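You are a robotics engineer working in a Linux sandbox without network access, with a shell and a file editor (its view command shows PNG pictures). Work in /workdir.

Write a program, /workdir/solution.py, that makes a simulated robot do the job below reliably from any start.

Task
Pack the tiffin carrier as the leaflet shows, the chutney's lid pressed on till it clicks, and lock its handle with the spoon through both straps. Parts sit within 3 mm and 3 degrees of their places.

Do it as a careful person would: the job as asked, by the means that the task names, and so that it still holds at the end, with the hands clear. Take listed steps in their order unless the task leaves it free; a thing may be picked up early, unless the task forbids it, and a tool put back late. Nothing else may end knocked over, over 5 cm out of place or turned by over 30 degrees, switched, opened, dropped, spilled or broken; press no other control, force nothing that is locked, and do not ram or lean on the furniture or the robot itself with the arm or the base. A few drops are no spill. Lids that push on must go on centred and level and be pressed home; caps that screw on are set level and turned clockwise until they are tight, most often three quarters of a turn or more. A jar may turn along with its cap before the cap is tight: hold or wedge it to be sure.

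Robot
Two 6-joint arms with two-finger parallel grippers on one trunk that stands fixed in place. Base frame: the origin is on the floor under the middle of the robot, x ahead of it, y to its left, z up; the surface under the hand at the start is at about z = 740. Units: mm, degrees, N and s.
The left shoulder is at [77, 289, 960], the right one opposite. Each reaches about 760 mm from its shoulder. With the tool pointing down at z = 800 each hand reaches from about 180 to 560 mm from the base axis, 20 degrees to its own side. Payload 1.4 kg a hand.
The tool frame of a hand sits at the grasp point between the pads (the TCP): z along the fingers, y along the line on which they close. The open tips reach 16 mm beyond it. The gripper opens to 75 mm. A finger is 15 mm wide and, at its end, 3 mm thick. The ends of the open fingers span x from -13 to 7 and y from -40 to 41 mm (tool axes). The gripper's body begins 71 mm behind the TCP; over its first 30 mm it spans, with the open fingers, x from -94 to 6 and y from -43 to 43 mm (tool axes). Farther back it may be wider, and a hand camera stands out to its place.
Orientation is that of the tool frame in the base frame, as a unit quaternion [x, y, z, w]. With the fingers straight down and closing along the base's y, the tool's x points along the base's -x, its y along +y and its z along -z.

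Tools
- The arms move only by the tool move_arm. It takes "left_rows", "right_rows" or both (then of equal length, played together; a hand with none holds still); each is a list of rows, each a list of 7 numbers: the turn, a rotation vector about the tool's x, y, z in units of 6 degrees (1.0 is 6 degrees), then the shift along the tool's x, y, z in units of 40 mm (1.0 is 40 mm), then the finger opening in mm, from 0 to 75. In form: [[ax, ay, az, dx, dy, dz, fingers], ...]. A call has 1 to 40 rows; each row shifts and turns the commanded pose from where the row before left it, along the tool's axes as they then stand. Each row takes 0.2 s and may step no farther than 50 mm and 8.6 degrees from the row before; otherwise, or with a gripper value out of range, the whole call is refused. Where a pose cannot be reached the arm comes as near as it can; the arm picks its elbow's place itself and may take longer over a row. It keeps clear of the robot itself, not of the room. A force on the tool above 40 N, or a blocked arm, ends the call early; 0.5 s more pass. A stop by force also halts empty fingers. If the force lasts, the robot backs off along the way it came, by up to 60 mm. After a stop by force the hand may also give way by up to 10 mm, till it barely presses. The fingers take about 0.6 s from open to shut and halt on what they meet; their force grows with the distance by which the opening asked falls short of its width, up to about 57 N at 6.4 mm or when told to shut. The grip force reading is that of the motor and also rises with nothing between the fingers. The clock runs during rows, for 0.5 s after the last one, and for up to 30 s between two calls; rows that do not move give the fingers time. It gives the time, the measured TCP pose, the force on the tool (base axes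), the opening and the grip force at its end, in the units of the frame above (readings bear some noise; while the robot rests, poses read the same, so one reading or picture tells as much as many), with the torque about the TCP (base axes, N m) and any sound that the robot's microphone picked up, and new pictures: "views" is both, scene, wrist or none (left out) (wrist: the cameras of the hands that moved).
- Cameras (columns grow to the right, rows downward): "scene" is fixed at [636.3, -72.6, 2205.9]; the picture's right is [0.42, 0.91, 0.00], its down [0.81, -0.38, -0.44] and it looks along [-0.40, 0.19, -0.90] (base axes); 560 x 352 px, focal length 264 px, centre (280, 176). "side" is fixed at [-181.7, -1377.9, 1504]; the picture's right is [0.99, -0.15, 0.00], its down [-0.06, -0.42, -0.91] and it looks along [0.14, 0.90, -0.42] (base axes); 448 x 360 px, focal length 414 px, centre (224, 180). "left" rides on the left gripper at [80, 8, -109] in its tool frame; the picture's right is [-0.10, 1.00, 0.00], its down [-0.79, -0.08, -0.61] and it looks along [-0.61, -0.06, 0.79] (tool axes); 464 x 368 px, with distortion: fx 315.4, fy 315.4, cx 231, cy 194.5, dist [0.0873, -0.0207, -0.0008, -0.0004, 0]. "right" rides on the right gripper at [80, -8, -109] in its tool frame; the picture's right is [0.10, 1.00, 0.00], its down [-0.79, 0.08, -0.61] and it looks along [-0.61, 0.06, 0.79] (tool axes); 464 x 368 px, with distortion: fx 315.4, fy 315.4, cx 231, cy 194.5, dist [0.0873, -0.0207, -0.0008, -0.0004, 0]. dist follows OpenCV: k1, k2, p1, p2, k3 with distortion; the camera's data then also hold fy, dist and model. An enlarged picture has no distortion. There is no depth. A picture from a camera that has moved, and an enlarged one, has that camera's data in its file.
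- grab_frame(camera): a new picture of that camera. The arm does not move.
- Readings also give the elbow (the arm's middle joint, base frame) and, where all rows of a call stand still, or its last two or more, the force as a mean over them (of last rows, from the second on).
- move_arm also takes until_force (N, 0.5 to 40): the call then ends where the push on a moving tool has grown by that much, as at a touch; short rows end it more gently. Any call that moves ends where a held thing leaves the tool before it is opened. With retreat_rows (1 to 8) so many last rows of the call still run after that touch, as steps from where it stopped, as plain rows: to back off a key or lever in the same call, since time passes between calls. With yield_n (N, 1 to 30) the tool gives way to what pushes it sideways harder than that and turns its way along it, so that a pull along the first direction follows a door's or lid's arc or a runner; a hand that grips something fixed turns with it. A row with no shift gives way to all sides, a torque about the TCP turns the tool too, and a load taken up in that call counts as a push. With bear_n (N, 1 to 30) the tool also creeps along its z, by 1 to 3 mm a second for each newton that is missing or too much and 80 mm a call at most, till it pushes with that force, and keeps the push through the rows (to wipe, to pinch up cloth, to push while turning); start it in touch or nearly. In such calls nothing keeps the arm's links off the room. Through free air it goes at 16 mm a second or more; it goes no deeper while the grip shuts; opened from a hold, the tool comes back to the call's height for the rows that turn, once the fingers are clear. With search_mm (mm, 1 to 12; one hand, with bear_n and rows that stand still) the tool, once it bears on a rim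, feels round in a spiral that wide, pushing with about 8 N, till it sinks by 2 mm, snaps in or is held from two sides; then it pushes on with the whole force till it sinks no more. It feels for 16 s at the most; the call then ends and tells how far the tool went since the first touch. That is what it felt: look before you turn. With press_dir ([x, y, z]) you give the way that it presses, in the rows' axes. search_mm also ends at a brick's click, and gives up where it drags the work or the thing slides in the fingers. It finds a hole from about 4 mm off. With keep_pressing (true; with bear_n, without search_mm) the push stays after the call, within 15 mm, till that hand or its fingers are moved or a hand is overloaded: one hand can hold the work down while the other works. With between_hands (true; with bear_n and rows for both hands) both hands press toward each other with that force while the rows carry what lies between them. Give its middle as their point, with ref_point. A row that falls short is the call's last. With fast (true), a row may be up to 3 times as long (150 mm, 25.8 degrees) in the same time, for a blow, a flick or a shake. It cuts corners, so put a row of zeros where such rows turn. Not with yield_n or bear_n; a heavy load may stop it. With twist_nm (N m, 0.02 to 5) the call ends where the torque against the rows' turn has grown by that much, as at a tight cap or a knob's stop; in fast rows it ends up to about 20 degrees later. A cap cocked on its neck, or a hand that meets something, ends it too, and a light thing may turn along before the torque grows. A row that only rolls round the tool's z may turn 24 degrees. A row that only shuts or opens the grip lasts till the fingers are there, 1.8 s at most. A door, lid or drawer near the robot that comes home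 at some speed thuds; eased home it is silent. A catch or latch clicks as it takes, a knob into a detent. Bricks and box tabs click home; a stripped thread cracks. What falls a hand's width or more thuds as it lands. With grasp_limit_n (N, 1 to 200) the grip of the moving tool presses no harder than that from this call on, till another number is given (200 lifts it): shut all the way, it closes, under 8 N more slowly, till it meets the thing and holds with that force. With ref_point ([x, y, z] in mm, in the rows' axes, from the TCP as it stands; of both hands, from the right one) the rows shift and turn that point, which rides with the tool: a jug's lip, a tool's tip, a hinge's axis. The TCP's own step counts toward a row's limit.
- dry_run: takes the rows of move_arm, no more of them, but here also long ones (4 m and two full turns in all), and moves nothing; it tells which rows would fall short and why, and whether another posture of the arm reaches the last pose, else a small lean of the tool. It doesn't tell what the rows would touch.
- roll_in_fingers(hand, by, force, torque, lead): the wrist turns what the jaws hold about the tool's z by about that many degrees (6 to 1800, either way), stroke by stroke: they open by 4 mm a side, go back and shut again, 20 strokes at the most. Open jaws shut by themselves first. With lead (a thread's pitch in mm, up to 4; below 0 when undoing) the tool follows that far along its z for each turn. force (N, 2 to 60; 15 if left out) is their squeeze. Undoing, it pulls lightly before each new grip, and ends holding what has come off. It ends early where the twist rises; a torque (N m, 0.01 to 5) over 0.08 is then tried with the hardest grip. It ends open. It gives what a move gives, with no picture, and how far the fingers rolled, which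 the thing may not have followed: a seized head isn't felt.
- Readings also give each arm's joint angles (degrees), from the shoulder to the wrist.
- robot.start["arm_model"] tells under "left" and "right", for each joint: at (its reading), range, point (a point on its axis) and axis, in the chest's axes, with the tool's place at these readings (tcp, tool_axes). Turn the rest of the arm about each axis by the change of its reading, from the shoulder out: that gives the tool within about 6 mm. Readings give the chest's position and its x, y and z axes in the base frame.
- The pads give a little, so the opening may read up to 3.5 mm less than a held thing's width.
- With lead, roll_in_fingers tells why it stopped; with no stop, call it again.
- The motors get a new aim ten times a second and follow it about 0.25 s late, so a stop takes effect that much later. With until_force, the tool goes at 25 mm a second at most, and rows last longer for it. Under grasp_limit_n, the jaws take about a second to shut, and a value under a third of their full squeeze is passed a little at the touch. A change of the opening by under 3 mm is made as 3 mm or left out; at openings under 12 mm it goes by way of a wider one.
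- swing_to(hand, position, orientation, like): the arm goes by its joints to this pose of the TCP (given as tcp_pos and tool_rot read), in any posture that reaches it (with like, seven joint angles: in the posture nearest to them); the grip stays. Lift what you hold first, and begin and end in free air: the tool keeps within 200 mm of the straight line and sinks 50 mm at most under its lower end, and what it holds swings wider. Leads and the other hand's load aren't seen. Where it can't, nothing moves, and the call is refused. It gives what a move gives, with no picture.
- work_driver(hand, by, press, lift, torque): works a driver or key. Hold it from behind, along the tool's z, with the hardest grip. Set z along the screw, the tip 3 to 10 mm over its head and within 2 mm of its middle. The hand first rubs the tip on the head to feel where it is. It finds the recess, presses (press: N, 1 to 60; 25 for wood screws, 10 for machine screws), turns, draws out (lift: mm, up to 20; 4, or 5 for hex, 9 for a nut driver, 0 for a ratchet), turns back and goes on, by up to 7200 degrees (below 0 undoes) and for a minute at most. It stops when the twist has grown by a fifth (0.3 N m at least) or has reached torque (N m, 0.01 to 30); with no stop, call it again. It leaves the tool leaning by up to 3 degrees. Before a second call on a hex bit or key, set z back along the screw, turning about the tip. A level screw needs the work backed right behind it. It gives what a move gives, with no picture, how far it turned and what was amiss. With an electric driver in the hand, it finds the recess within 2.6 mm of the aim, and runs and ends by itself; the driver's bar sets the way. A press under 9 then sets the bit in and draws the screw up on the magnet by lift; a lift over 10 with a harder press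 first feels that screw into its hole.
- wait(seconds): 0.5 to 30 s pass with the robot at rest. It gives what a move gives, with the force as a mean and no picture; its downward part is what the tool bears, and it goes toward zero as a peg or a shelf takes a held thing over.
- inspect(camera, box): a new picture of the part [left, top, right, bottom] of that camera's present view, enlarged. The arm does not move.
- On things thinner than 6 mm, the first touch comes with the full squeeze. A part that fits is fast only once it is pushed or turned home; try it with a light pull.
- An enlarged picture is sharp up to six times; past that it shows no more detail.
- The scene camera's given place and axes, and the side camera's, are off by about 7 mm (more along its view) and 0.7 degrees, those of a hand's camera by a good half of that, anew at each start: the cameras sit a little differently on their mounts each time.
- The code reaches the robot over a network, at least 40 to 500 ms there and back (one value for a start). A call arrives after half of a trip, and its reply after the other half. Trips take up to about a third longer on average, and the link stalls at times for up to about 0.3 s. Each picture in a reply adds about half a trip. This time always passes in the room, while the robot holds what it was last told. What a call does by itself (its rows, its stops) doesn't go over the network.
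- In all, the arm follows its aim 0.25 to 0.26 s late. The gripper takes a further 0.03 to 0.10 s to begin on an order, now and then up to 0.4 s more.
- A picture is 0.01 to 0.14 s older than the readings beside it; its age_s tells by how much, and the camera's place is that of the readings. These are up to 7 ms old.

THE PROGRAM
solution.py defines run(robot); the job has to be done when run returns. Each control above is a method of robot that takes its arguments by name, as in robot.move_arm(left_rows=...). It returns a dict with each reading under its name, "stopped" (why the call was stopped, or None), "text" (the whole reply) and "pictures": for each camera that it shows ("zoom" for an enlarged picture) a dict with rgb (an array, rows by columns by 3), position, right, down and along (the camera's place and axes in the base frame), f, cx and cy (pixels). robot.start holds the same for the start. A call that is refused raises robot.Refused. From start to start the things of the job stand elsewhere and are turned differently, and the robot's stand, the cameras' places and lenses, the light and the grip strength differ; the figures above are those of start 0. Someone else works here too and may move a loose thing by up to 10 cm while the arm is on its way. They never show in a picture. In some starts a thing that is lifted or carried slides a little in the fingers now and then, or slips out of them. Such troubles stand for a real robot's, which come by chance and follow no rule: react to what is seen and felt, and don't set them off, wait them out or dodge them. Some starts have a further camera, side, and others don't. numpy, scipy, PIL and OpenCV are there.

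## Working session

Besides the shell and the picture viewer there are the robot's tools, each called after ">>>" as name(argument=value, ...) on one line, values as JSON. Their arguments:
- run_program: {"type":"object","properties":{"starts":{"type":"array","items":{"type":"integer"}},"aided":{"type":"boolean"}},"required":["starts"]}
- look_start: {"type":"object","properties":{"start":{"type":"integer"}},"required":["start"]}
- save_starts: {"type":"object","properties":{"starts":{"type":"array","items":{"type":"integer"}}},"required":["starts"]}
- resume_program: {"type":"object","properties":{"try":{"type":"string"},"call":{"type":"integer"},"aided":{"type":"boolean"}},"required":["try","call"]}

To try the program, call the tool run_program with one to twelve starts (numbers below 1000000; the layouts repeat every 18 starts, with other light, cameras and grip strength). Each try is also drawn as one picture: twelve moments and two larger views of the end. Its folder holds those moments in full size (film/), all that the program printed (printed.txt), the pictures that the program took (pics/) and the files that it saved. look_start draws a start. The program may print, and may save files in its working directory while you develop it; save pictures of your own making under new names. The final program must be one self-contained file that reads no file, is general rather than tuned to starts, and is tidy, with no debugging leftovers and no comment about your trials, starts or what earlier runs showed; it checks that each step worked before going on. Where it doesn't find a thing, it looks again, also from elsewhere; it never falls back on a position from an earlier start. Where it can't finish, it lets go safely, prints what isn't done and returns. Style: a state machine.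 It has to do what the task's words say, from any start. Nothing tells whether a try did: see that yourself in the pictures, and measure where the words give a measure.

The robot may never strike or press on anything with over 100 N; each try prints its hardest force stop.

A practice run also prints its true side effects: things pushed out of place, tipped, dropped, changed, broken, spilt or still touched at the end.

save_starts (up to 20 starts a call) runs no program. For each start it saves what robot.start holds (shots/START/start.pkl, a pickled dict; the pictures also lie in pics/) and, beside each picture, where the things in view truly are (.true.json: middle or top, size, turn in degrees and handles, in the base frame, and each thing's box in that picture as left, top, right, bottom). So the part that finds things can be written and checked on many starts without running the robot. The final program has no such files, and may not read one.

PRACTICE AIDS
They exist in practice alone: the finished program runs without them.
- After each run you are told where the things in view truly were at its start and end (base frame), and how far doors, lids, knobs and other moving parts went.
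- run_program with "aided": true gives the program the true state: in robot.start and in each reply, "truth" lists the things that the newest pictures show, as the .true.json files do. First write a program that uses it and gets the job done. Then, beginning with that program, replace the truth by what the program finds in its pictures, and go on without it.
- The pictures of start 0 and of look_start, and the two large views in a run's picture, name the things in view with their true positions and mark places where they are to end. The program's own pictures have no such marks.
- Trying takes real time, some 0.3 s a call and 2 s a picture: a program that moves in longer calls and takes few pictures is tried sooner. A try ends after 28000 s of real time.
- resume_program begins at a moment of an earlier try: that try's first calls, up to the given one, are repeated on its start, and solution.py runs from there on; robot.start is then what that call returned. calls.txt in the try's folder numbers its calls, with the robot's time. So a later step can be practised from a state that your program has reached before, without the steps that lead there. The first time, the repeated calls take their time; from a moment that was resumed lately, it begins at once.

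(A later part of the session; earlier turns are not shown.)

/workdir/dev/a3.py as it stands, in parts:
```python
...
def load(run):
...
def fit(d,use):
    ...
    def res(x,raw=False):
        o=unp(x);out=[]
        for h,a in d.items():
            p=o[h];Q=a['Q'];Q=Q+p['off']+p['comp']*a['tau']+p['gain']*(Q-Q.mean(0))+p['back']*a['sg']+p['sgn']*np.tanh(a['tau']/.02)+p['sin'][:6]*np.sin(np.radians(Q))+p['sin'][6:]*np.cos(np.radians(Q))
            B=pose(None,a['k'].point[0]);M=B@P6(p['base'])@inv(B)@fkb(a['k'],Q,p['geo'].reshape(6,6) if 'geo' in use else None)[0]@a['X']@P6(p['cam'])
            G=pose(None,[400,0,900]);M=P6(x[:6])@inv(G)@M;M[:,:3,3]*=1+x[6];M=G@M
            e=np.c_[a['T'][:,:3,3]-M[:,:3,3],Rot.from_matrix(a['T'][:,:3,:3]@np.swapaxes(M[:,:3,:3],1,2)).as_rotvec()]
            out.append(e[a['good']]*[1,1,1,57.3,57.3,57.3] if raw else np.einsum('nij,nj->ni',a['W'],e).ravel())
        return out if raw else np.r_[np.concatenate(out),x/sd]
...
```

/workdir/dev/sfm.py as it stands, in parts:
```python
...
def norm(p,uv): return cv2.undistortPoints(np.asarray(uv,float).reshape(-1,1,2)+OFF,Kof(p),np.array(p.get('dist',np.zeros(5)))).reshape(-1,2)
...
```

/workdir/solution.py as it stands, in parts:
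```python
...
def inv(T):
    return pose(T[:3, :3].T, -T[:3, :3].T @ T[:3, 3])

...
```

View /workdir/dev/m1.png

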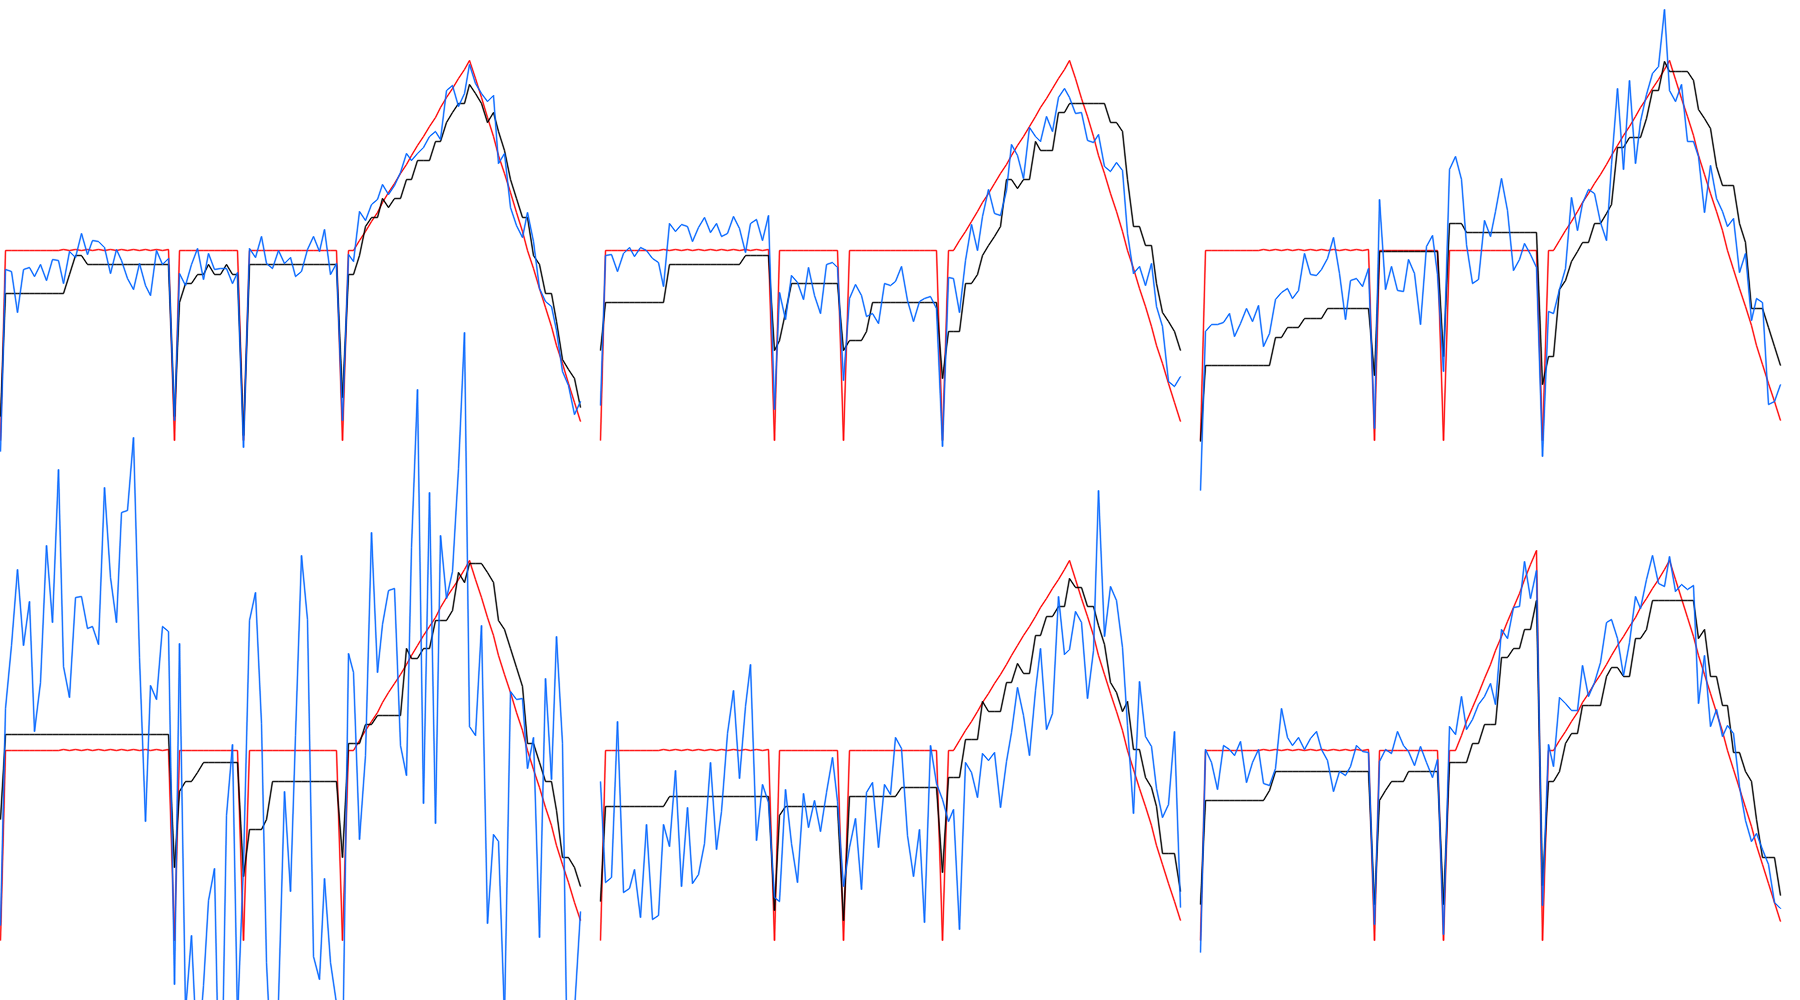

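```bash
cd /workdir
cat > src/a_geometry.py <<'E'
"""Packs a tiffin carrier as its leaflet shows and locks the handle with the spoon."""
import itertools

import cv2
import numpy as np
from scipy import ndimage
from scipy.spatial.transform import Rotation


class Setback(Exception):
    """A step did not work out and has to be taken up afresh."""


# ----------------------------------------------------------------------------------------------
# Geometry (mm and degrees; poses are 4 x 4 matrices, and most functions also take stacks of them)
# ----------------------------------------------------------------------------------------------

EX, EY, EZ = np.eye(3)
FINGERS_DOWN = np.diag([-1.0, 1.0, -1.0])


def length(v):
    return np.linalg.norm(v, axis=-1)


def unit(v):
    return v / np.maximum(length(v), 1e-12)[..., None]


def wrap(angle, period=360):
    return (angle + period / 2) % period - period / 2


def skew(v):
    m = np.zeros(v.shape + (3,))
    m[..., 0, 1], m[..., 0, 2], m[..., 1, 2] = -v[..., 2], v[..., 1], -v[..., 0]
    return m - np.swapaxes(m, -1, -2)


def turn(axis, angle):
    """Rotation matrix about a unit axis."""
    k, a = skew(np.asarray(axis, float)), np.radians(angle)[..., None, None]
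    return np.eye(3) + np.sin(a) * k + (1 - np.cos(a)) * (k @ k)


def from_rotvec(v):
    v = np.asarray(v, float)
    return turn(unit(v), length(v))


def to_rotvec(rot):
    return Rotation.from_matrix(rot).as_rotvec(degrees=True)


def pose(rot=np.eye(3), at=(0, 0, 0)):
    at = np.asarray(at, float)
    m = np.zeros(np.broadcast_shapes(rot.shape[:-2], at.shape[:-1]) + (4, 4))
    m[..., :3, :3], m[..., :3, 3], m[..., 3, 3] = rot, at, 1
    return m


def shift(x=0.0, y=0.0, z=0.0):
    return pose(at=(x, y, z))


def inverse(m):
    rot = np.swapaxes(m[..., :3, :3], -1, -2)
    return pose(rot, -(rot @ m[..., :3, 3:])[..., 0])


def transform(m, points):
    points = np.asarray(points, float)
    if points.ndim == 1:
        return m[..., :3, :3] @ points + m[..., :3, 3]
    return points @ np.swapaxes(m[..., :3, :3], -1, -2) + m[..., None, :3, 3]


def nudged(m, twist):
    """The pose shifted by twist[:3] and turned by twist[3:] about its own origin."""
    return pose(from_rotvec(twist[..., 3:]) @ m[:3, :3], m[:3, 3] + twist[..., :3])


def twist_between(a, b):
    return np.r_[b[:3, 3] - a[:3, 3], to_rotvec(b[:3, :3] @ a[:3, :3].T)]


def heading_of(v):
    return np.degrees(np.arctan2(v[..., 1], v[..., 0]))


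def tilt_of(m):
    return np.degrees(np.arccos(np.clip(m[..., 2, 2], -1, 1)))


def upright(at, yaw=0.0):
    return pose(turn(EZ, yaw), at)


def hand_rotation(heading, pitch=0.0, roll=0.0):
    """A hand whose camera faces the heading, its fingers leaning that way by the pitch."""
    return turn(EZ, heading) @ turn(EX, roll) @ turn(-EY, pitch) @ FINGERS_DOWN


def grid(*axes):
    return np.stack(np.meshgrid(*axes, indexing="ij"), -1).reshape(-1, len(axes)).astype(float)


E
cat > src/c_arm.py <<'E'
# ----------------------------------------------------------------------------------------------
# Arms
# ----------------------------------------------------------------------------------------------

JOINTS = [0, 1, 3, 4, 5, 6]                                  # the third reading is no real joint
FRICTION_LAG = np.array([0.3, 0.5, 0.4, 0.35, 0.33, 0.33])   # degrees that a joint trails its aim
GEAR_PLAY = np.array([0.16, 0.02, 0.02, 0.02, 0.04, 0.04])   # degrees that a link trails its motor
FLEX = np.array([0, 0.05, 0.1, 0.25, 0.6, 0.0])              # degrees per N m behind the motor
STIFFNESS = np.array([1.4, 1.4, 1.4, 0.175, 0.175, 0.175])   # N m per degree of the motors' springs
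JOINT_JITTER = 0.13                                          # scatter of one small move, degrees
LINK_MASSES = (1.47, 0.98, 0.47, 0.4, 0.65)


class Chain:
    """Kinematics of one arm: base swivel, three parallel hinges, wrist swivel and roll."""

    def __init__(self, model, chest):
        self.zero = np.array(model["at"])[JOINTS]
        self.limits = np.array(model["range"])[JOINTS]
        self.points = np.array(model["point"])[JOINTS] + chest
        self.axes = unit(np.array(model["axis"])[JOINTS])
        rot = Rotation.from_matrix(np.transpose(model["tool_axes"])).as_matrix()
        self.tool = pose(rot, np.array(model["tcp"]) + chest)
        square = np.array([0.0, 0, 90, 90, 90, 0])
        self.tool, self.points, self.axes = self.frames(square)
        self.zero = square

    def frames(self, q):
        """Tool pose, and a point and the axis of each joint."""
        m, points, axes = np.broadcast_to(np.eye(4), q.shape[:-1] + (4, 4)), [], []
        for i, (point, axis) in enumerate(zip(self.points, self.axes)):
            points.append(transform(m, point))
            axes.append(m[..., :3, :3] @ axis)
            rot = turn(axis, q[..., i] - self.zero[i])
            m = m @ pose(rot, point - rot @ point)
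        return m @ self.tool, np.stack(points, -2), np.stack(axes, -2)

    def forward(self, q):
        return self.frames(q)[0]

    def jacobian(self, q, point):
        """Shift of a point on the hand, and the hand's turn, per degree of each joint."""
        _, points, axes = self.frames(q)
        return np.vstack([np.radians(np.cross(axes, point - points)).T, axes.T])

    def backward(self, tool):
        """Joint angles with the elbow up; nan where the arm is too short."""
        base, shoulder, elbow, hinge, swivel, roll = self.points
        centre = np.array([roll[0], roll[1], swivel[2]])
        wrist = transform(tool, transform(inverse(self.tool), centre))
        azimuth = heading_of(wrist - base)
        rot = turn(EZ, -azimuth) @ tool[..., :3, :3] @ self.tool[:3, :3].T
        lean = np.arctan2(rot[..., 0, 2], rot[..., 2, 2])
        side = -np.degrees(np.arcsin(np.clip(rot[..., 1, 2], -1, 1)))
        spin = np.degrees(np.arctan2(rot[..., 1, 0], rot[..., 1, 1]))
        drop = hinge[2] - centre[2]
        out = length((wrist - base)[..., :2]) + drop * np.sin(lean) - (shoulder[0] - base[0])
        up = wrist[..., 2] + drop * np.cos(lean) - shoulder[2]
        upper, fore, span = length(elbow - shoulder), length(hinge - elbow), np.hypot(out, up)
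        with np.errstate(invalid="ignore"):
            lift = np.arctan2(out, up) - np.arccos((upper**2 + span**2 - fore**2) / (2 * upper * span))
            bend = np.arccos((span**2 - upper**2 - fore**2) / (2 * upper * fore))
        bend = bend - np.arctan2(*(hinge - elbow)[[0, 2]])
        angles = [azimuth * np.sign(self.axes[0, 2]), np.degrees(lift), np.degrees(bend),
                  np.degrees(lean - lift - bend), side * np.sign(self.axes[4, 0]),
                  spin * np.sign(self.axes[5, 2])]
        return self.zero + np.stack(angles, -1)

    def margin(self, q):
        """Degrees left to the nearest joint limit or to a nearly straight elbow."""
        room = np.minimum(q - self.limits[:, 0], self.limits[:, 1] - q).min(-1)
        return np.nan_to_num(np.minimum(room, (q[..., 2] - 32) / 2), nan=-99)

    def weight_torques(self, q):
        tool, points, axes = self.frames(q)
        middles = (points[..., 1:3, :] + points[..., 2:4, :]) / 2
        hand = transform(tool, [-35, 0, -100])
        centres = [middles[..., 0, :], middles[..., 1, :], points[..., 4, :], points[..., 5, :], hand]
        torques = np.zeros(q.shape)
        for link, (mass, centre) in enumerate(zip(LINK_MASSES, centres), 2):
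            lever = np.cross(axes, centre[..., None, :] - points)[..., 2] / 1000
            torques[..., :link] -= 9.81 * mass * lever[..., :link]
        return torques


class Arm:
    """One arm. Its poses are true ones: the calibration is applied to the motors' readings."""

    def __init__(self, robot, side):
        self.robot, self.side = robot, side
        self.sign = 1 if side == "left" else -1
        model = robot.start["arm_model"][side]
        self.chain = Chain(model, np.round(robot.start["chest position"]))
        self.q = np.array(model["at"])[JOINTS]
        self.read_mount = inverse(self.chain.forward(self.q)) @ camera_pose(robot.start["pictures"][side])
        self.mount = self.read_mount.copy()
        self.offsets, self.flex, self.play = np.zeros(6), FLEX.copy(), np.zeros(6)
        self.aim, self.lag = self.q.copy(), FRICTION_LAG.copy()
        self.doubt = np.tile(np.diag([0.3, 0.08]) ** 2, (6, 1, 1))
        self.opening, self.sounds = 75.0, []
        self.held, self.grasp = None, None
        self.read(robot.start)

    # Readings

    def read(self, reply):
        """Takes in a reply; the rounded joint angles are sharpened with the tool's pose."""
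        q = np.array(reply[self.side + "_joint angles"])[JOINTS]
        rot = Rotation.from_quat(reply[self.side + "_tool_rot"]).as_matrix()
        tool = pose(rot, reply[self.side + "_tcp_pos"])
        weights = np.array([0.3, 0.3, 0.3, 0.6, 0.6, 0.6])
        jac = self.chain.jacobian(q, tool[:3, 3]) * weights[:, None]
        miss = twist_between(self.chain.forward(q), tool) * weights
        q = q + np.linalg.solve(jac.T @ jac + np.eye(6), jac.T @ miss)
        self.play = np.clip(self.play - (q - self.q), -GEAR_PLAY, GEAR_PLAY)
        self.q = q
        self.width = reply[self.side + "_gripper_width"]
        self.force = np.array(reply[self.side + "_force"])
        self.reply = reply

    def link_angles(self, q, play=0.0):
        return q + self.offsets + self.flex * self.chain.weight_torques(q) + play

    def pose_at(self, q):
        return self.chain.forward(self.link_angles(q))

    @property
    def pose(self):
        return self.chain.forward(self.link_angles(self.q, self.play))

    def joints_for(self, tool):
        q = self.chain.backward(tool) - self.offsets
        return q - self.flex * self.chain.weight_torques(q)

    # Motion

    def send(self, aims, **options):
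        """Plays joint aims as rows of move_arm. False if the call ended early."""
        tools = self.chain.forward(np.vstack([self.aim, aims]))
        steps = inverse(tools[:-1]) @ tools[1:]
        rows = np.c_[to_rotvec(steps[:, :3, :3]) / 6, steps[:, :3, 3] / 40,
                     np.full(len(steps), self.opening)]
        for first in range(0, len(rows), 40):
            chunk = {self.side + "_rows": rows[first:first + 40].tolist()}
            self.read(self.robot.move_arm(**chunk, **options))
            if self.reply["stopped"] or "out of reach" in self.reply["text"]:
                self.aim = self.q.copy()
                self.doubt[:, 0, 0] += 0.5**2
                return False
        self.aim = aims[-1].copy()
        return True

    def follow(self, path, **options):
        """Moves through joint angles, aiming ahead of each moving joint by its friction lag."""
        start = self.q
        moves = np.diff(np.vstack([start, path]), axis=0)
        ways = np.sign(moves) * (np.abs(moves).sum(0) > 0.03)
        aims = np.clip(path + ways * self.lag, *(self.chain.limits + [1, -1]).T)
        aims = in_rows(self.chain, np.vstack([self.aim, aims]))
        if not self.send(np.vstack([aims, aims[-1] + 0.003, aims[-1]]), **options):
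            return False
        self.learn_friction(path[-1], ways[-1], self.q - start)
        trail = -GEAR_PLAY * ways[-1]
        self.play = np.where(np.abs(moves[-1]) > 2 * GEAR_PLAY, trail, self.play)
        return True

    def learn_friction(self, goal, ways, moved):
        """Kalman update, joint by joint, of where the motor pulls to and how far it lags."""
        self.doubt[:, 0, 0] += 0.03**2 + min(0.3, 0.01 * np.abs(moved).max()) ** 2
        self.doubt[:, 1, 1] += 0.01**2
        for j in np.flatnonzero(ways):
            surprise = self.q[j] - (self.aim[j] - ways[j] * self.lag[j])
            if abs(moved[j]) < 0.04:
                surprise -= 0.08 * ways[j]
            h = np.array([1, -ways[j]])
            gain = self.doubt[j] @ h / (h @ self.doubt[j] @ h + JOINT_JITTER**2)
            self.doubt[j] -= np.outer(gain, h @ self.doubt[j])
            self.aim[j] += gain[0] * surprise
            self.lag[j] = np.clip(self.lag[j] + gain[1] * surprise, 0.15, 0.8)

    def correction(self, goal, point, turn_weight):
        """The joint step toward a goal that moves only those joints which are worth their jitter."""
        ref = pose(at=point)
        now = self.pose @ ref
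        weights = np.r_[1, 1, 1, np.full(3, turn_weight)]
        miss = twist_between(now, goal @ ref) * weights
        jac = self.chain.jacobian(self.link_angles(self.q), now[:3, 3]) * weights[:, None]
        best, step = np.inf, np.zeros(6)
        for used in map(np.array, itertools.product([False, True], repeat=6)):
            if used.any():
                part = np.linalg.lstsq(jac[:, used], miss, rcond=None)[0]
                cost = np.sum((miss - jac[:, used] @ part) ** 2) + np.sum((JOINT_JITTER * jac[:, used]) ** 2)
                if cost < best:
                    best, step = cost, np.zeros(6)
                    step[used] = part
        return step + np.where(step != 0, self.play + GEAR_PLAY * np.sign(step), 0)

    def settle(self, goal, within=0.7, point=(0, 0, 0), turn_weight=1.5, tries=14):
        """Brings a point of the hand to its goal by small corrections; returns what is left."""
        ref = pose(at=point)
        for attempt in range(tries + 1):
            miss = twist_between(self.pose @ ref, goal @ ref)
            left = max(length(miss[:3]), 0.6 * turn_weight * length(miss[3:]))
            if left < within * (1 + 0.04 * attempt) or attempt == tries:
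                return left
            self.follow((self.q + self.correction(goal, point, turn_weight))[None])

    def glide(self, goal, step=15.0, **options):
        """Moves the hand along a straight line."""
        start = self.pose
        twist = twist_between(start, goal)
        count = int(max(length(twist[:3]) / step, length(twist[3:]) / 4)) + 1
        path = self.joints_for(nudged(start, np.linspace(0, 1, count + 1)[1:, None] * twist))
        if self.chain.margin(path).min() < -4:
            raise Setback("the %s arm cannot reach there" % self.side)
        travel = path[-1] - self.q - self.play
        still = np.abs(path - self.q - self.play).max(0) < 0.12
        return self.follow(np.where(still, self.q, path + GEAR_PLAY * np.sign(travel)), **options)

    def swing(self, *postures, step=5.0):
        """Moves along straight lines in joint space."""
        return self.follow(joint_path([self.q, *postures], step)[1:])

    def fingers(self, opening, force=200):
        self.opening = float(np.clip(opening, 0, 75))
        self.send(np.tile(self.aim, (2, 1)), grasp_limit_n=force)
        self.doubt[:, 0, 0] += 0.15**2

    # Camera

    def look(self, box=None):
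        if box is None:
            reply = self.robot.grab_frame(camera=self.side)
        else:
            reply = self.robot.inspect(camera=self.side, box=[int(round(b)) for b in box])
        return View(self, next(iter(reply["pictures"].values())))


def joint_path(postures, step):
    parts = [np.asarray(postures[0], float)[None]]
    for a, b in itertools.pairwise(np.asarray(postures, float)):
        parts.append(np.linspace(a, b, int(np.abs(b - a).max() / step) + 2)[1:])
    return np.vstack(parts)


def in_rows(chain, aims):
    """Subdivides joint aims so that no step is too long for a row. The first aim is left out."""
    tools = chain.forward(aims)
    steps = inverse(tools[:-1]) @ tools[1:]
    counts = np.maximum(length(steps[:, :3, 3]) / 42, length(to_rotvec(steps[:, :3, :3])) / 7.5)
    return np.vstack([np.linspace(a, b, int(n) + 2)[1:] for a, b, n in zip(aims, aims[1:], counts)])


E
cat > src/d_view.py <<'E'
# ----------------------------------------------------------------------------------------------
# Pictures
# ----------------------------------------------------------------------------------------------

def camera_pose(picture):
    axes = np.array([picture["right"], picture["down"], picture["along"]]).T
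    return pose(Rotation.from_matrix(axes).as_matrix(), picture["position"])


class View:
    """A picture from a hand camera with the state of the arm that took it."""

    def __init__(self, arm, picture):
        self.arm, self.rgb = arm, np.ascontiguousarray(picture["rgb"], np.uint8)
        self.focal = picture["f"]
        self.centre = np.array([picture["cx"], picture["cy"]]) - 0.5
        self.lens = np.array(picture.get("dist", np.zeros(5)), float)
        self.q = arm.chain.backward(camera_pose(picture) @ inverse(arm.read_mount))
        self.play, self.width = arm.play.copy(), arm.width
        self.place()

    def place(self, slack=0.0):
        self.hand = self.arm.chain.forward(self.arm.link_angles(self.q, self.play + slack))
        self.pose = self.hand @ self.arm.mount

    def project(self, points, camera=None):
        """Pixels of points; far outside the picture for those behind or beside the camera."""
        local = transform(inverse(self.pose if camera is None else camera), points)
        flat = np.clip(local[..., :2] / np.maximum(local[..., 2:], 1e-3), -1.25, 1.25)
        x, y = flat[..., 0], flat[..., 1]
        k1, k2, p1, p2, _ = self.lens
        r2 = x * x + y * y
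        grow = 1 + k1 * r2 + k2 * r2 * r2 + 2 * p1 * y + 2 * p2 * x
        return self.focal * np.stack([x * grow + p2 * r2, y * grow + p1 * r2], -1) + self.centre

    def flatten(self, pixels):
        """Undistorted picture coordinates, as seen at unit depth."""
        flat = (np.reshape(pixels, (-1, 1, 2)) - self.centre) / self.focal
        return cv2.undistortPoints(flat, np.eye(3), self.lens)[:, 0]

    def rays(self, pixels):
        flat = self.flatten(pixels)
        return unit(np.c_[flat, np.ones(len(flat))]) @ self.pose[:3, :3].T

    def on_level(self, pixels, z):
        rays, eye = self.rays(pixels), self.pose[:3, 3]
        return eye + rays * ((z - eye[2]) / np.minimum(rays[:, 2:], -1e-3))

    def shows(self, pixels, border=2):
        size = np.array(self.rgb.shape[1::-1])
        return np.all((pixels >= border) & (pixels <= size - 1 - border), axis=-1)


def sample(image, pixels):
    """Bilinear samples of an image at an array of pixels."""
    flat = pixels.reshape(-1, 2).astype(np.float32)
    padded = np.resize(flat, (-(-len(flat) // 1024), 1024, 2))
    values = cv2.remap(image, padded, None, cv2.INTER_LINEAR, borderMode=cv2.BORDER_REPLICATE)
    return values.reshape((-1,) + image.shape[2:])[:len(flat)].reshape(pixels.shape[:-1] + image.shape[2:])


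def nearest_point(eyes, rays):
    """The point nearest to some rays, and how well they fix it."""
    across = np.eye(3) - rays[:, :, None] * rays[:, None, :]
    total = across.sum(0) + 1e-9 * np.eye(3)
    return np.linalg.solve(total, np.einsum("nij,nj->i", across, eyes)), np.linalg.eigvalsh(total)[0]


E
cat > src/f_calibrate.py <<'E'
# ----------------------------------------------------------------------------------------------
# Calibration: the arms' joint errors from features that many pictures share
# ----------------------------------------------------------------------------------------------

def feature_tracks(views):
    """Lists of (view number, picture coordinates), one list for each feature of the room."""
    sift = cv2.SIFT_create(900, contrastThreshold=0.02, enable_precise_upscale=True)
    spots, codes = [], []
    for view in views:
        grey = cv2.cvtColor(view.rgb, cv2.COLOR_RGB2GRAY)
        keys, code = sift.detectAndCompute(grey, past_hand(view, 7).astype(np.uint8))
        spots.append(view.flatten([k.pt for k in keys]) if keys else np.zeros((0, 2)))
        codes.append(np.sqrt(code / code.sum(1, keepdims=True)) if keys else np.zeros((0, 128)))
    links = []
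    for i, j in itertools.combinations(range(len(views)), 2):
        unlike = 1 - codes[i] @ codes[j].T
        if min(unlike.shape) < 12:
            continue
        own, other = np.arange(len(unlike)), unlike.argmin(1)
        best, second = np.partition(unlike, 1, axis=1)[:, :2].T
        own = own[(unlike.argmin(0)[other] == own) & (best < 0.55 * second)]
        if len(own) < 12:
            continue
        _, agree = cv2.findEssentialMat(spots[i][own], spots[j][other[own]], np.eye(3), cv2.RANSAC,
                                        0.99, 0.8 / views[i].focal, 200)
        if agree is not None and agree.sum() >= 10 and agree.mean() > 0.5:
            links += [(best[a], (i, a), (j, other[a])) for a in own[agree.ravel() > 0]]
    track_of = {}
    for _, a, b in sorted(links):
        first, second = (track_of.setdefault(key, dict([key])) for key in (a, b))
        if not first.keys() & second.keys():
            first.update(second)
            track_of.update((key, first) for key in second.items())
    tracks = {id(track): track for track in track_of.values() if len(track) >= 3}
    return [[(i, spots[i][k]) for i, k in track.items()] for track in tracks.values()]


class Calibration:
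    """Bundle adjustment of each arm's joint offsets, flex and camera mount."""

    ARM_SPREAD = np.r_[np.full(6, 3.0), 1e-3, 0.03, 0.08, 0.2, 0.3, 0.2, np.full(3, 0.4), np.full(3, 0.15)]
    VIEW_SPREAD = np.array([0.06, 0.03, 0.03, 0.04, 0.05, 0.05])

    def __init__(self, arms, views):
        self.arms, self.views = arms, views
        self.mounts = [arm.mount for arm in arms]
        self.spread = np.r_[np.tile(self.ARM_SPREAD, len(arms)), np.tile(self.VIEW_SPREAD, len(views))]
        self.values = np.zeros(len(self.spread))
        self.apply()
        points, seen = [], []
        for track in feature_tracks(views):
            cameras = np.array([views[i].pose for i, _ in track])
            rays = unit(np.array([camera[:3, :3] @ np.r_[flat, 1] for camera, (_, flat) in zip(cameras, track)]))
            point, firmness = nearest_point(cameras[:, :3, 3], rays)
            if firmness > 0.04 and transform(inverse(cameras), point)[:, 2].min() > 80:
                seen += [(i, len(points), *flat) for i, flat in track]
                points.append(point)
        if len(points) < 60:
            raise Setback("the pictures share too few features to calibrate the arms")
        seen = np.array(seen)
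        self.points, self.flat = np.array(points), seen[:, 2:]
        self.view_index, self.point_index = seen[:, :2].T.astype(int)

    def apply(self):
        per_arm, per_view = np.split(self.values, [18 * len(self.arms)])
        for arm, mount, values in zip(self.arms, self.mounts, per_arm.reshape(-1, 18)):
            arm.offsets, arm.flex = values[:6].copy(), FLEX + values[6:12]
            arm.mount = nudged(mount, values[12:])
        for view, slack in zip(self.views, per_view.reshape(-1, 6)):
            view.place(slack)

    def camera_motion(self):
        """How each camera shifts and turns with each unknown."""
        motion = np.zeros((len(self.views), 6, len(self.values)))
        for i, view in enumerate(self.views):
            arm, own = view.arm, 18 * len(self.arms) + 6 * i
            jac = arm.chain.jacobian(arm.link_angles(view.q), view.pose[:3, 3])
            first = 18 * self.arms.index(arm)
            motion[i, :, first:first + 18] = np.c_[jac, jac * arm.chain.weight_torques(view.q),
                                                   np.kron(np.eye(2), view.hand[:3, :3])]
            motion[i, :, own:own + 6] = jac
        return motion

    def step(self, tolerance):
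        """One robust Gauss-Newton step; returns the misses in pixels before it."""
        vi, pi = self.view_index, self.point_index
        cameras = np.array([view.pose for view in self.views])[vi]
        to_camera, ray = np.swapaxes(cameras[:, :3, :3], 1, 2), self.points[pi] - cameras[:, :3, 3]
        local = np.einsum("nij,nj->ni", to_camera, ray)
        depth, focal = np.maximum(local[:, 2:], 20), self.views[0].focal
        miss = focal * (local[:, :2] / depth - self.flat)
        weight = 1 / (0.5 * tolerance * np.sqrt(1 + (length(miss) / tolerance) ** 2))
        by_point = (to_camera[:, :2] - (local[:, :2] / depth)[:, :, None] * to_camera[:, 2:])
        by_point *= (focal * weight[:, None] / depth)[:, :, None]
        by_camera = np.concatenate([-by_point, np.radians(by_point @ skew(ray))], 2)

        def summed(index, count, a, b):
            total = np.zeros((count, a.shape[2], b.shape[2]))
            np.add.at(total, index, np.swapaxes(a, 1, 2) @ b)
            return total

        n, m, rest = len(self.views), len(self.points), (miss * weight[:, None])[:, :, None]
        point_inverse = np.linalg.inv(summed(pi, m, by_point, by_point) + 1e-6 * np.eye(3))
        point_slope = summed(pi, m, by_point, rest)
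        cross = summed(pi * n + vi, m * n, by_camera, by_point).reshape(m, 6 * n, 3)
        carried = cross @ point_inverse
        normal = -np.tensordot(carried, cross, ([0, 2], [0, 2])).reshape(n, 6, n, 6)
        normal[np.arange(n), :, np.arange(n)] += summed(vi, n, by_camera, by_camera)
        slope = summed(vi, n, by_camera, rest).ravel() - (carried @ point_slope).sum(0).ravel()
        motion = self.camera_motion().reshape(6 * n, -1)
        self.normal = motion.T @ normal.reshape(6 * n, -1) @ motion + np.diag(self.spread**-2.0)
        change = -np.linalg.solve(self.normal, motion.T @ slope + self.values / self.spread**2)
        self.points -= (point_inverse @ (point_slope + ((motion @ change) @ cross)[:, :, None]))[:, :, 0]
        self.values += change
        self.apply()
        return length(miss)

    def solve(self):
        for tolerance in (40, 30, 20, 10, 10, 5, 5, 3, 2, 1.5, 1, 1, 0.7, 0.7, 0.7, 0.7):
            misses = self.step(tolerance)
        if np.median(misses) > 0.8:
            raise Setback("the arms' calibration does not fit the pictures")
        return np.median(misses)


E
cat > dev/build.py <<'E'
import sys,glob
s=''.join(open(f).read() for f in sorted(glob.glob('/workdir/src/*.py')))
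open('/workdir/dev/lib.py','w').write(s)
if sys.argv[1:]!=['-']:
    open('/workdir/solution.py','w').write(s.rstrip('\n')+'\n'+''.join('\n\n'+open(f).read() for f in sys.argv[1:]))
E
python3 dev/build.py - && cat > dev/t1.py <<'E'
import sys,pickle,time; sys.path.insert(0,'dev')
import lib; from lib import *
np.set_printoptions(suppress=True,linewidth=170,precision=2)
class R: pass
def old(run,s,sub=None):
    r=R(); r.start=pickle.load(open(f'shots/{s}/start.pkl','rb'))
    arms={h:Arm(r,h) for h in('left','right')}
    L=pickle.load(open(f'runs/{run}/log.pkl','rb'))['log'];views=[];masks={}
    for h in arms:
        g=np.array([p['rgb'].max(2) for p in L if p['cam']==h]);m=(np.percentile(g,60,axis=0)<65).astype(np.uint8);m[310:]=1
        masks[h]=1-cv2.dilate(m,np.ones((13,13),np.uint8))
    lib.past_hand=lambda v,k:masks[v.arm.side]
    for p in L:
        a=arms[p['cam']];a.read(p['reading'])
        if p['tag']!='r': a.play=GEAR_PLAY*int(p['tag'][1:])*np.array([1,-1,1,1,1,1])
        views.append(View(a,p)); views[-1].dq=views[-1].q-a.q
    print('dq',np.mean([v.dq for v in views[:90]],0),np.std([v.dq for v in views[:90]],0))
    return list(arms.values()),views
if __name__=='__main__':
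  for s in map(int,sys.argv[1:]):
    arms,views=old(f'005_start{s}',s)
    q=np.random.default_rng(0).uniform([-40,-20,40,-60,30,-100],[80,80,120,80,150,100],(100,6));print('ik',[np.median(np.abs(a.chain.backward(a.chain.forward(q))-q).max(1)) for a in arms])
    Calibration.ARM_SPREAD[12:]=[4,4,4,.4,.4,.4];Calibration.ARM_SPREAD[7:12]=.5
    c=Calibration(arms,views);print(s,len(c.points),c.solve())
    sd=np.sqrt(np.diag(np.linalg.inv(c.normal)))
    for i,a in enumerate(arms): print(a.offsets,a.flex,c.values[18*i+12:18*i+18]);print('   sd',sd[18*i:18*i+18])
    sl=c.values[36:].reshape(-1,6);print('slack',sl.std(0),'vs play',[np.round(np.polyfit([v.play[j]/GEAR_PLAY[j] for v in views],sl[:,j],1)[0],3) for j in range(6)])
    pickle.dump([(a.offsets,a.flex,a.mount) for a in arms],open(f'dev/cal{s}.pkl','wb'))
    pickle.dump((sl,[v.q for v in views],[v.play for v in views],[v.arm.chain.weight_torques(v.q) for v in views]),open(f'dev/slack{s}.pkl','wb'))
E
export OMP_NUM_THREADS=1 OPENBLAS_NUM_THREADS=1; time (python3 dev/t1.py 12 4 > dev/o1.txt 2>&1 & python3 dev/t1.py 0; wait; cat dev/o1.txt)
```

```text
dq [ 0.02  0.01 -0.03  0.03 -0.06 -0.03] [0.04 0.06 0.09 0.09 0.04 0.05]
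ik [np.float64(0.009850109099982518), np.float64(0.01814195379839134)]
0 3477 0.42084791525732895
[-1.34  0.15  0.75 -0.59 -1.32 -0.57] [ 0.    0.03 -0.09  0.41  0.6   0.78] [-3.18 -3.87  1.54 -0.49 -0.22  0.35]
   sd [0.02 0.03 0.2  0.05 0.01 0.38 0.   0.   0.03 0.04 0.06 0.38 0.11 0.81 0.16 0.01 0.01 0.38]
[ 0.48 -0.73  0.28 -3.08 -0.88 -1.24] [0.   0.08 0.1  0.08 1.04 0.3 ] [-2.63  6.26 -2.37 -0.24  0.05  2.54]
   sd [0.02 0.03 0.18 0.04 0.01 0.36 0.   0.   0.03 0.04 0.06 0.38 0.11 0.77 0.15 0.01 0.01 0.36]
slack [0.13 0.05 0.02 0.06 0.05 0.04] vs play [np.float64(-0.013), np.float64(0.008), np.float64(0.001), np.float64(-0.004), np.float64(0.011), np.float64(0.001)]
dq [ 0.01 -0.02  0.04 -0.03  0.02  0.01] [0.03 0.04 0.05 0.06 0.04 0.04]
ik [np.float64(0.029213203604179228), np.float64(0.019888724043973127)]
12 2886 0.41257359059632004
[ 0.65  0.4  -0.85 -1.83  0.5  -3.49] [0.   0.04 0.16 0.21 1.31 0.08] [-1.67  1.13  2.47  0.21  0.04 -0.45]
   sd [0.03 0.04 0.24 0.06 0.01 0.38 0.   0.   0.04 0.05 0.06 0.39 0.15 0.82 0.21 0.01 0.01 0.38]
[-0.28  0.63 -1.1  -0.61  0.03 -1.7 ] [0.   0.04 0.13 0.19 0.77 0.45] [-4.38 -2.56  5.69 -0.08 -0.43  0.15]
   sd [0.03 0.03 0.19 0.05 0.01 0.38 0.   0.   0.03 0.04 0.06 0.38 0.13 0.8  0.17 0.01 0.01 0.38]
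slack [0.04 0.02 0.01 0.02 0.04 0.03] vs play [np.float64(0.005), np.float64(0.004), np.float64(-0.005), np.float64(-0.004), np.float64(0.004), np.float64(-0.006)]
dq [-0.02  0.01 -0.   -0.   -0.02 -0.03] [0.03 0.04 0.07 0.05 0.03 0.04]
ik [np.float64(0.005916561669565112), np.float64(0.015150958980909124)]
4 3099 0.44806435827109853
[-2.32  1.35  0.6   7.06  0.57 -1.07] [ 0.   -0.   -0.33  0.93  1.72  0.02] [ 0.4  -1.34  6.54  0.34 -0.16 -0.88]
   sd [0.02 0.04 0.23 0.06 0.01 0.37 0.   0.   0.04 0.04 0.06 0.4  0.14 0.8  0.19 0.01 0.01 0.37]
[ 1.83  0.3  -1.49  0.78 -0.86 -2.75] [0.   0.05 0.25 0.02 0.77 0.7 ] [ 4.63  0.44 -3.68  0.08  0.2  -0.06]
   sd [0.02 0.03 0.18 0.05 0.01 0.37 0.   0.   0.03 0.04 0.06 0.38 0.12 0.85 0.15 0.01 0.01 0.37]
slack [0.07 0.04 0.05 0.13 0.08 0.06] vs play [np.float64(-0.002), np.float64(0.011), np.float64(-0.006), np.float64(-0.008), np.float64(-0.002), np.float64(-0.0)]
real	3m11.512s
user	5m6.019s
sys	0m3.747s
```

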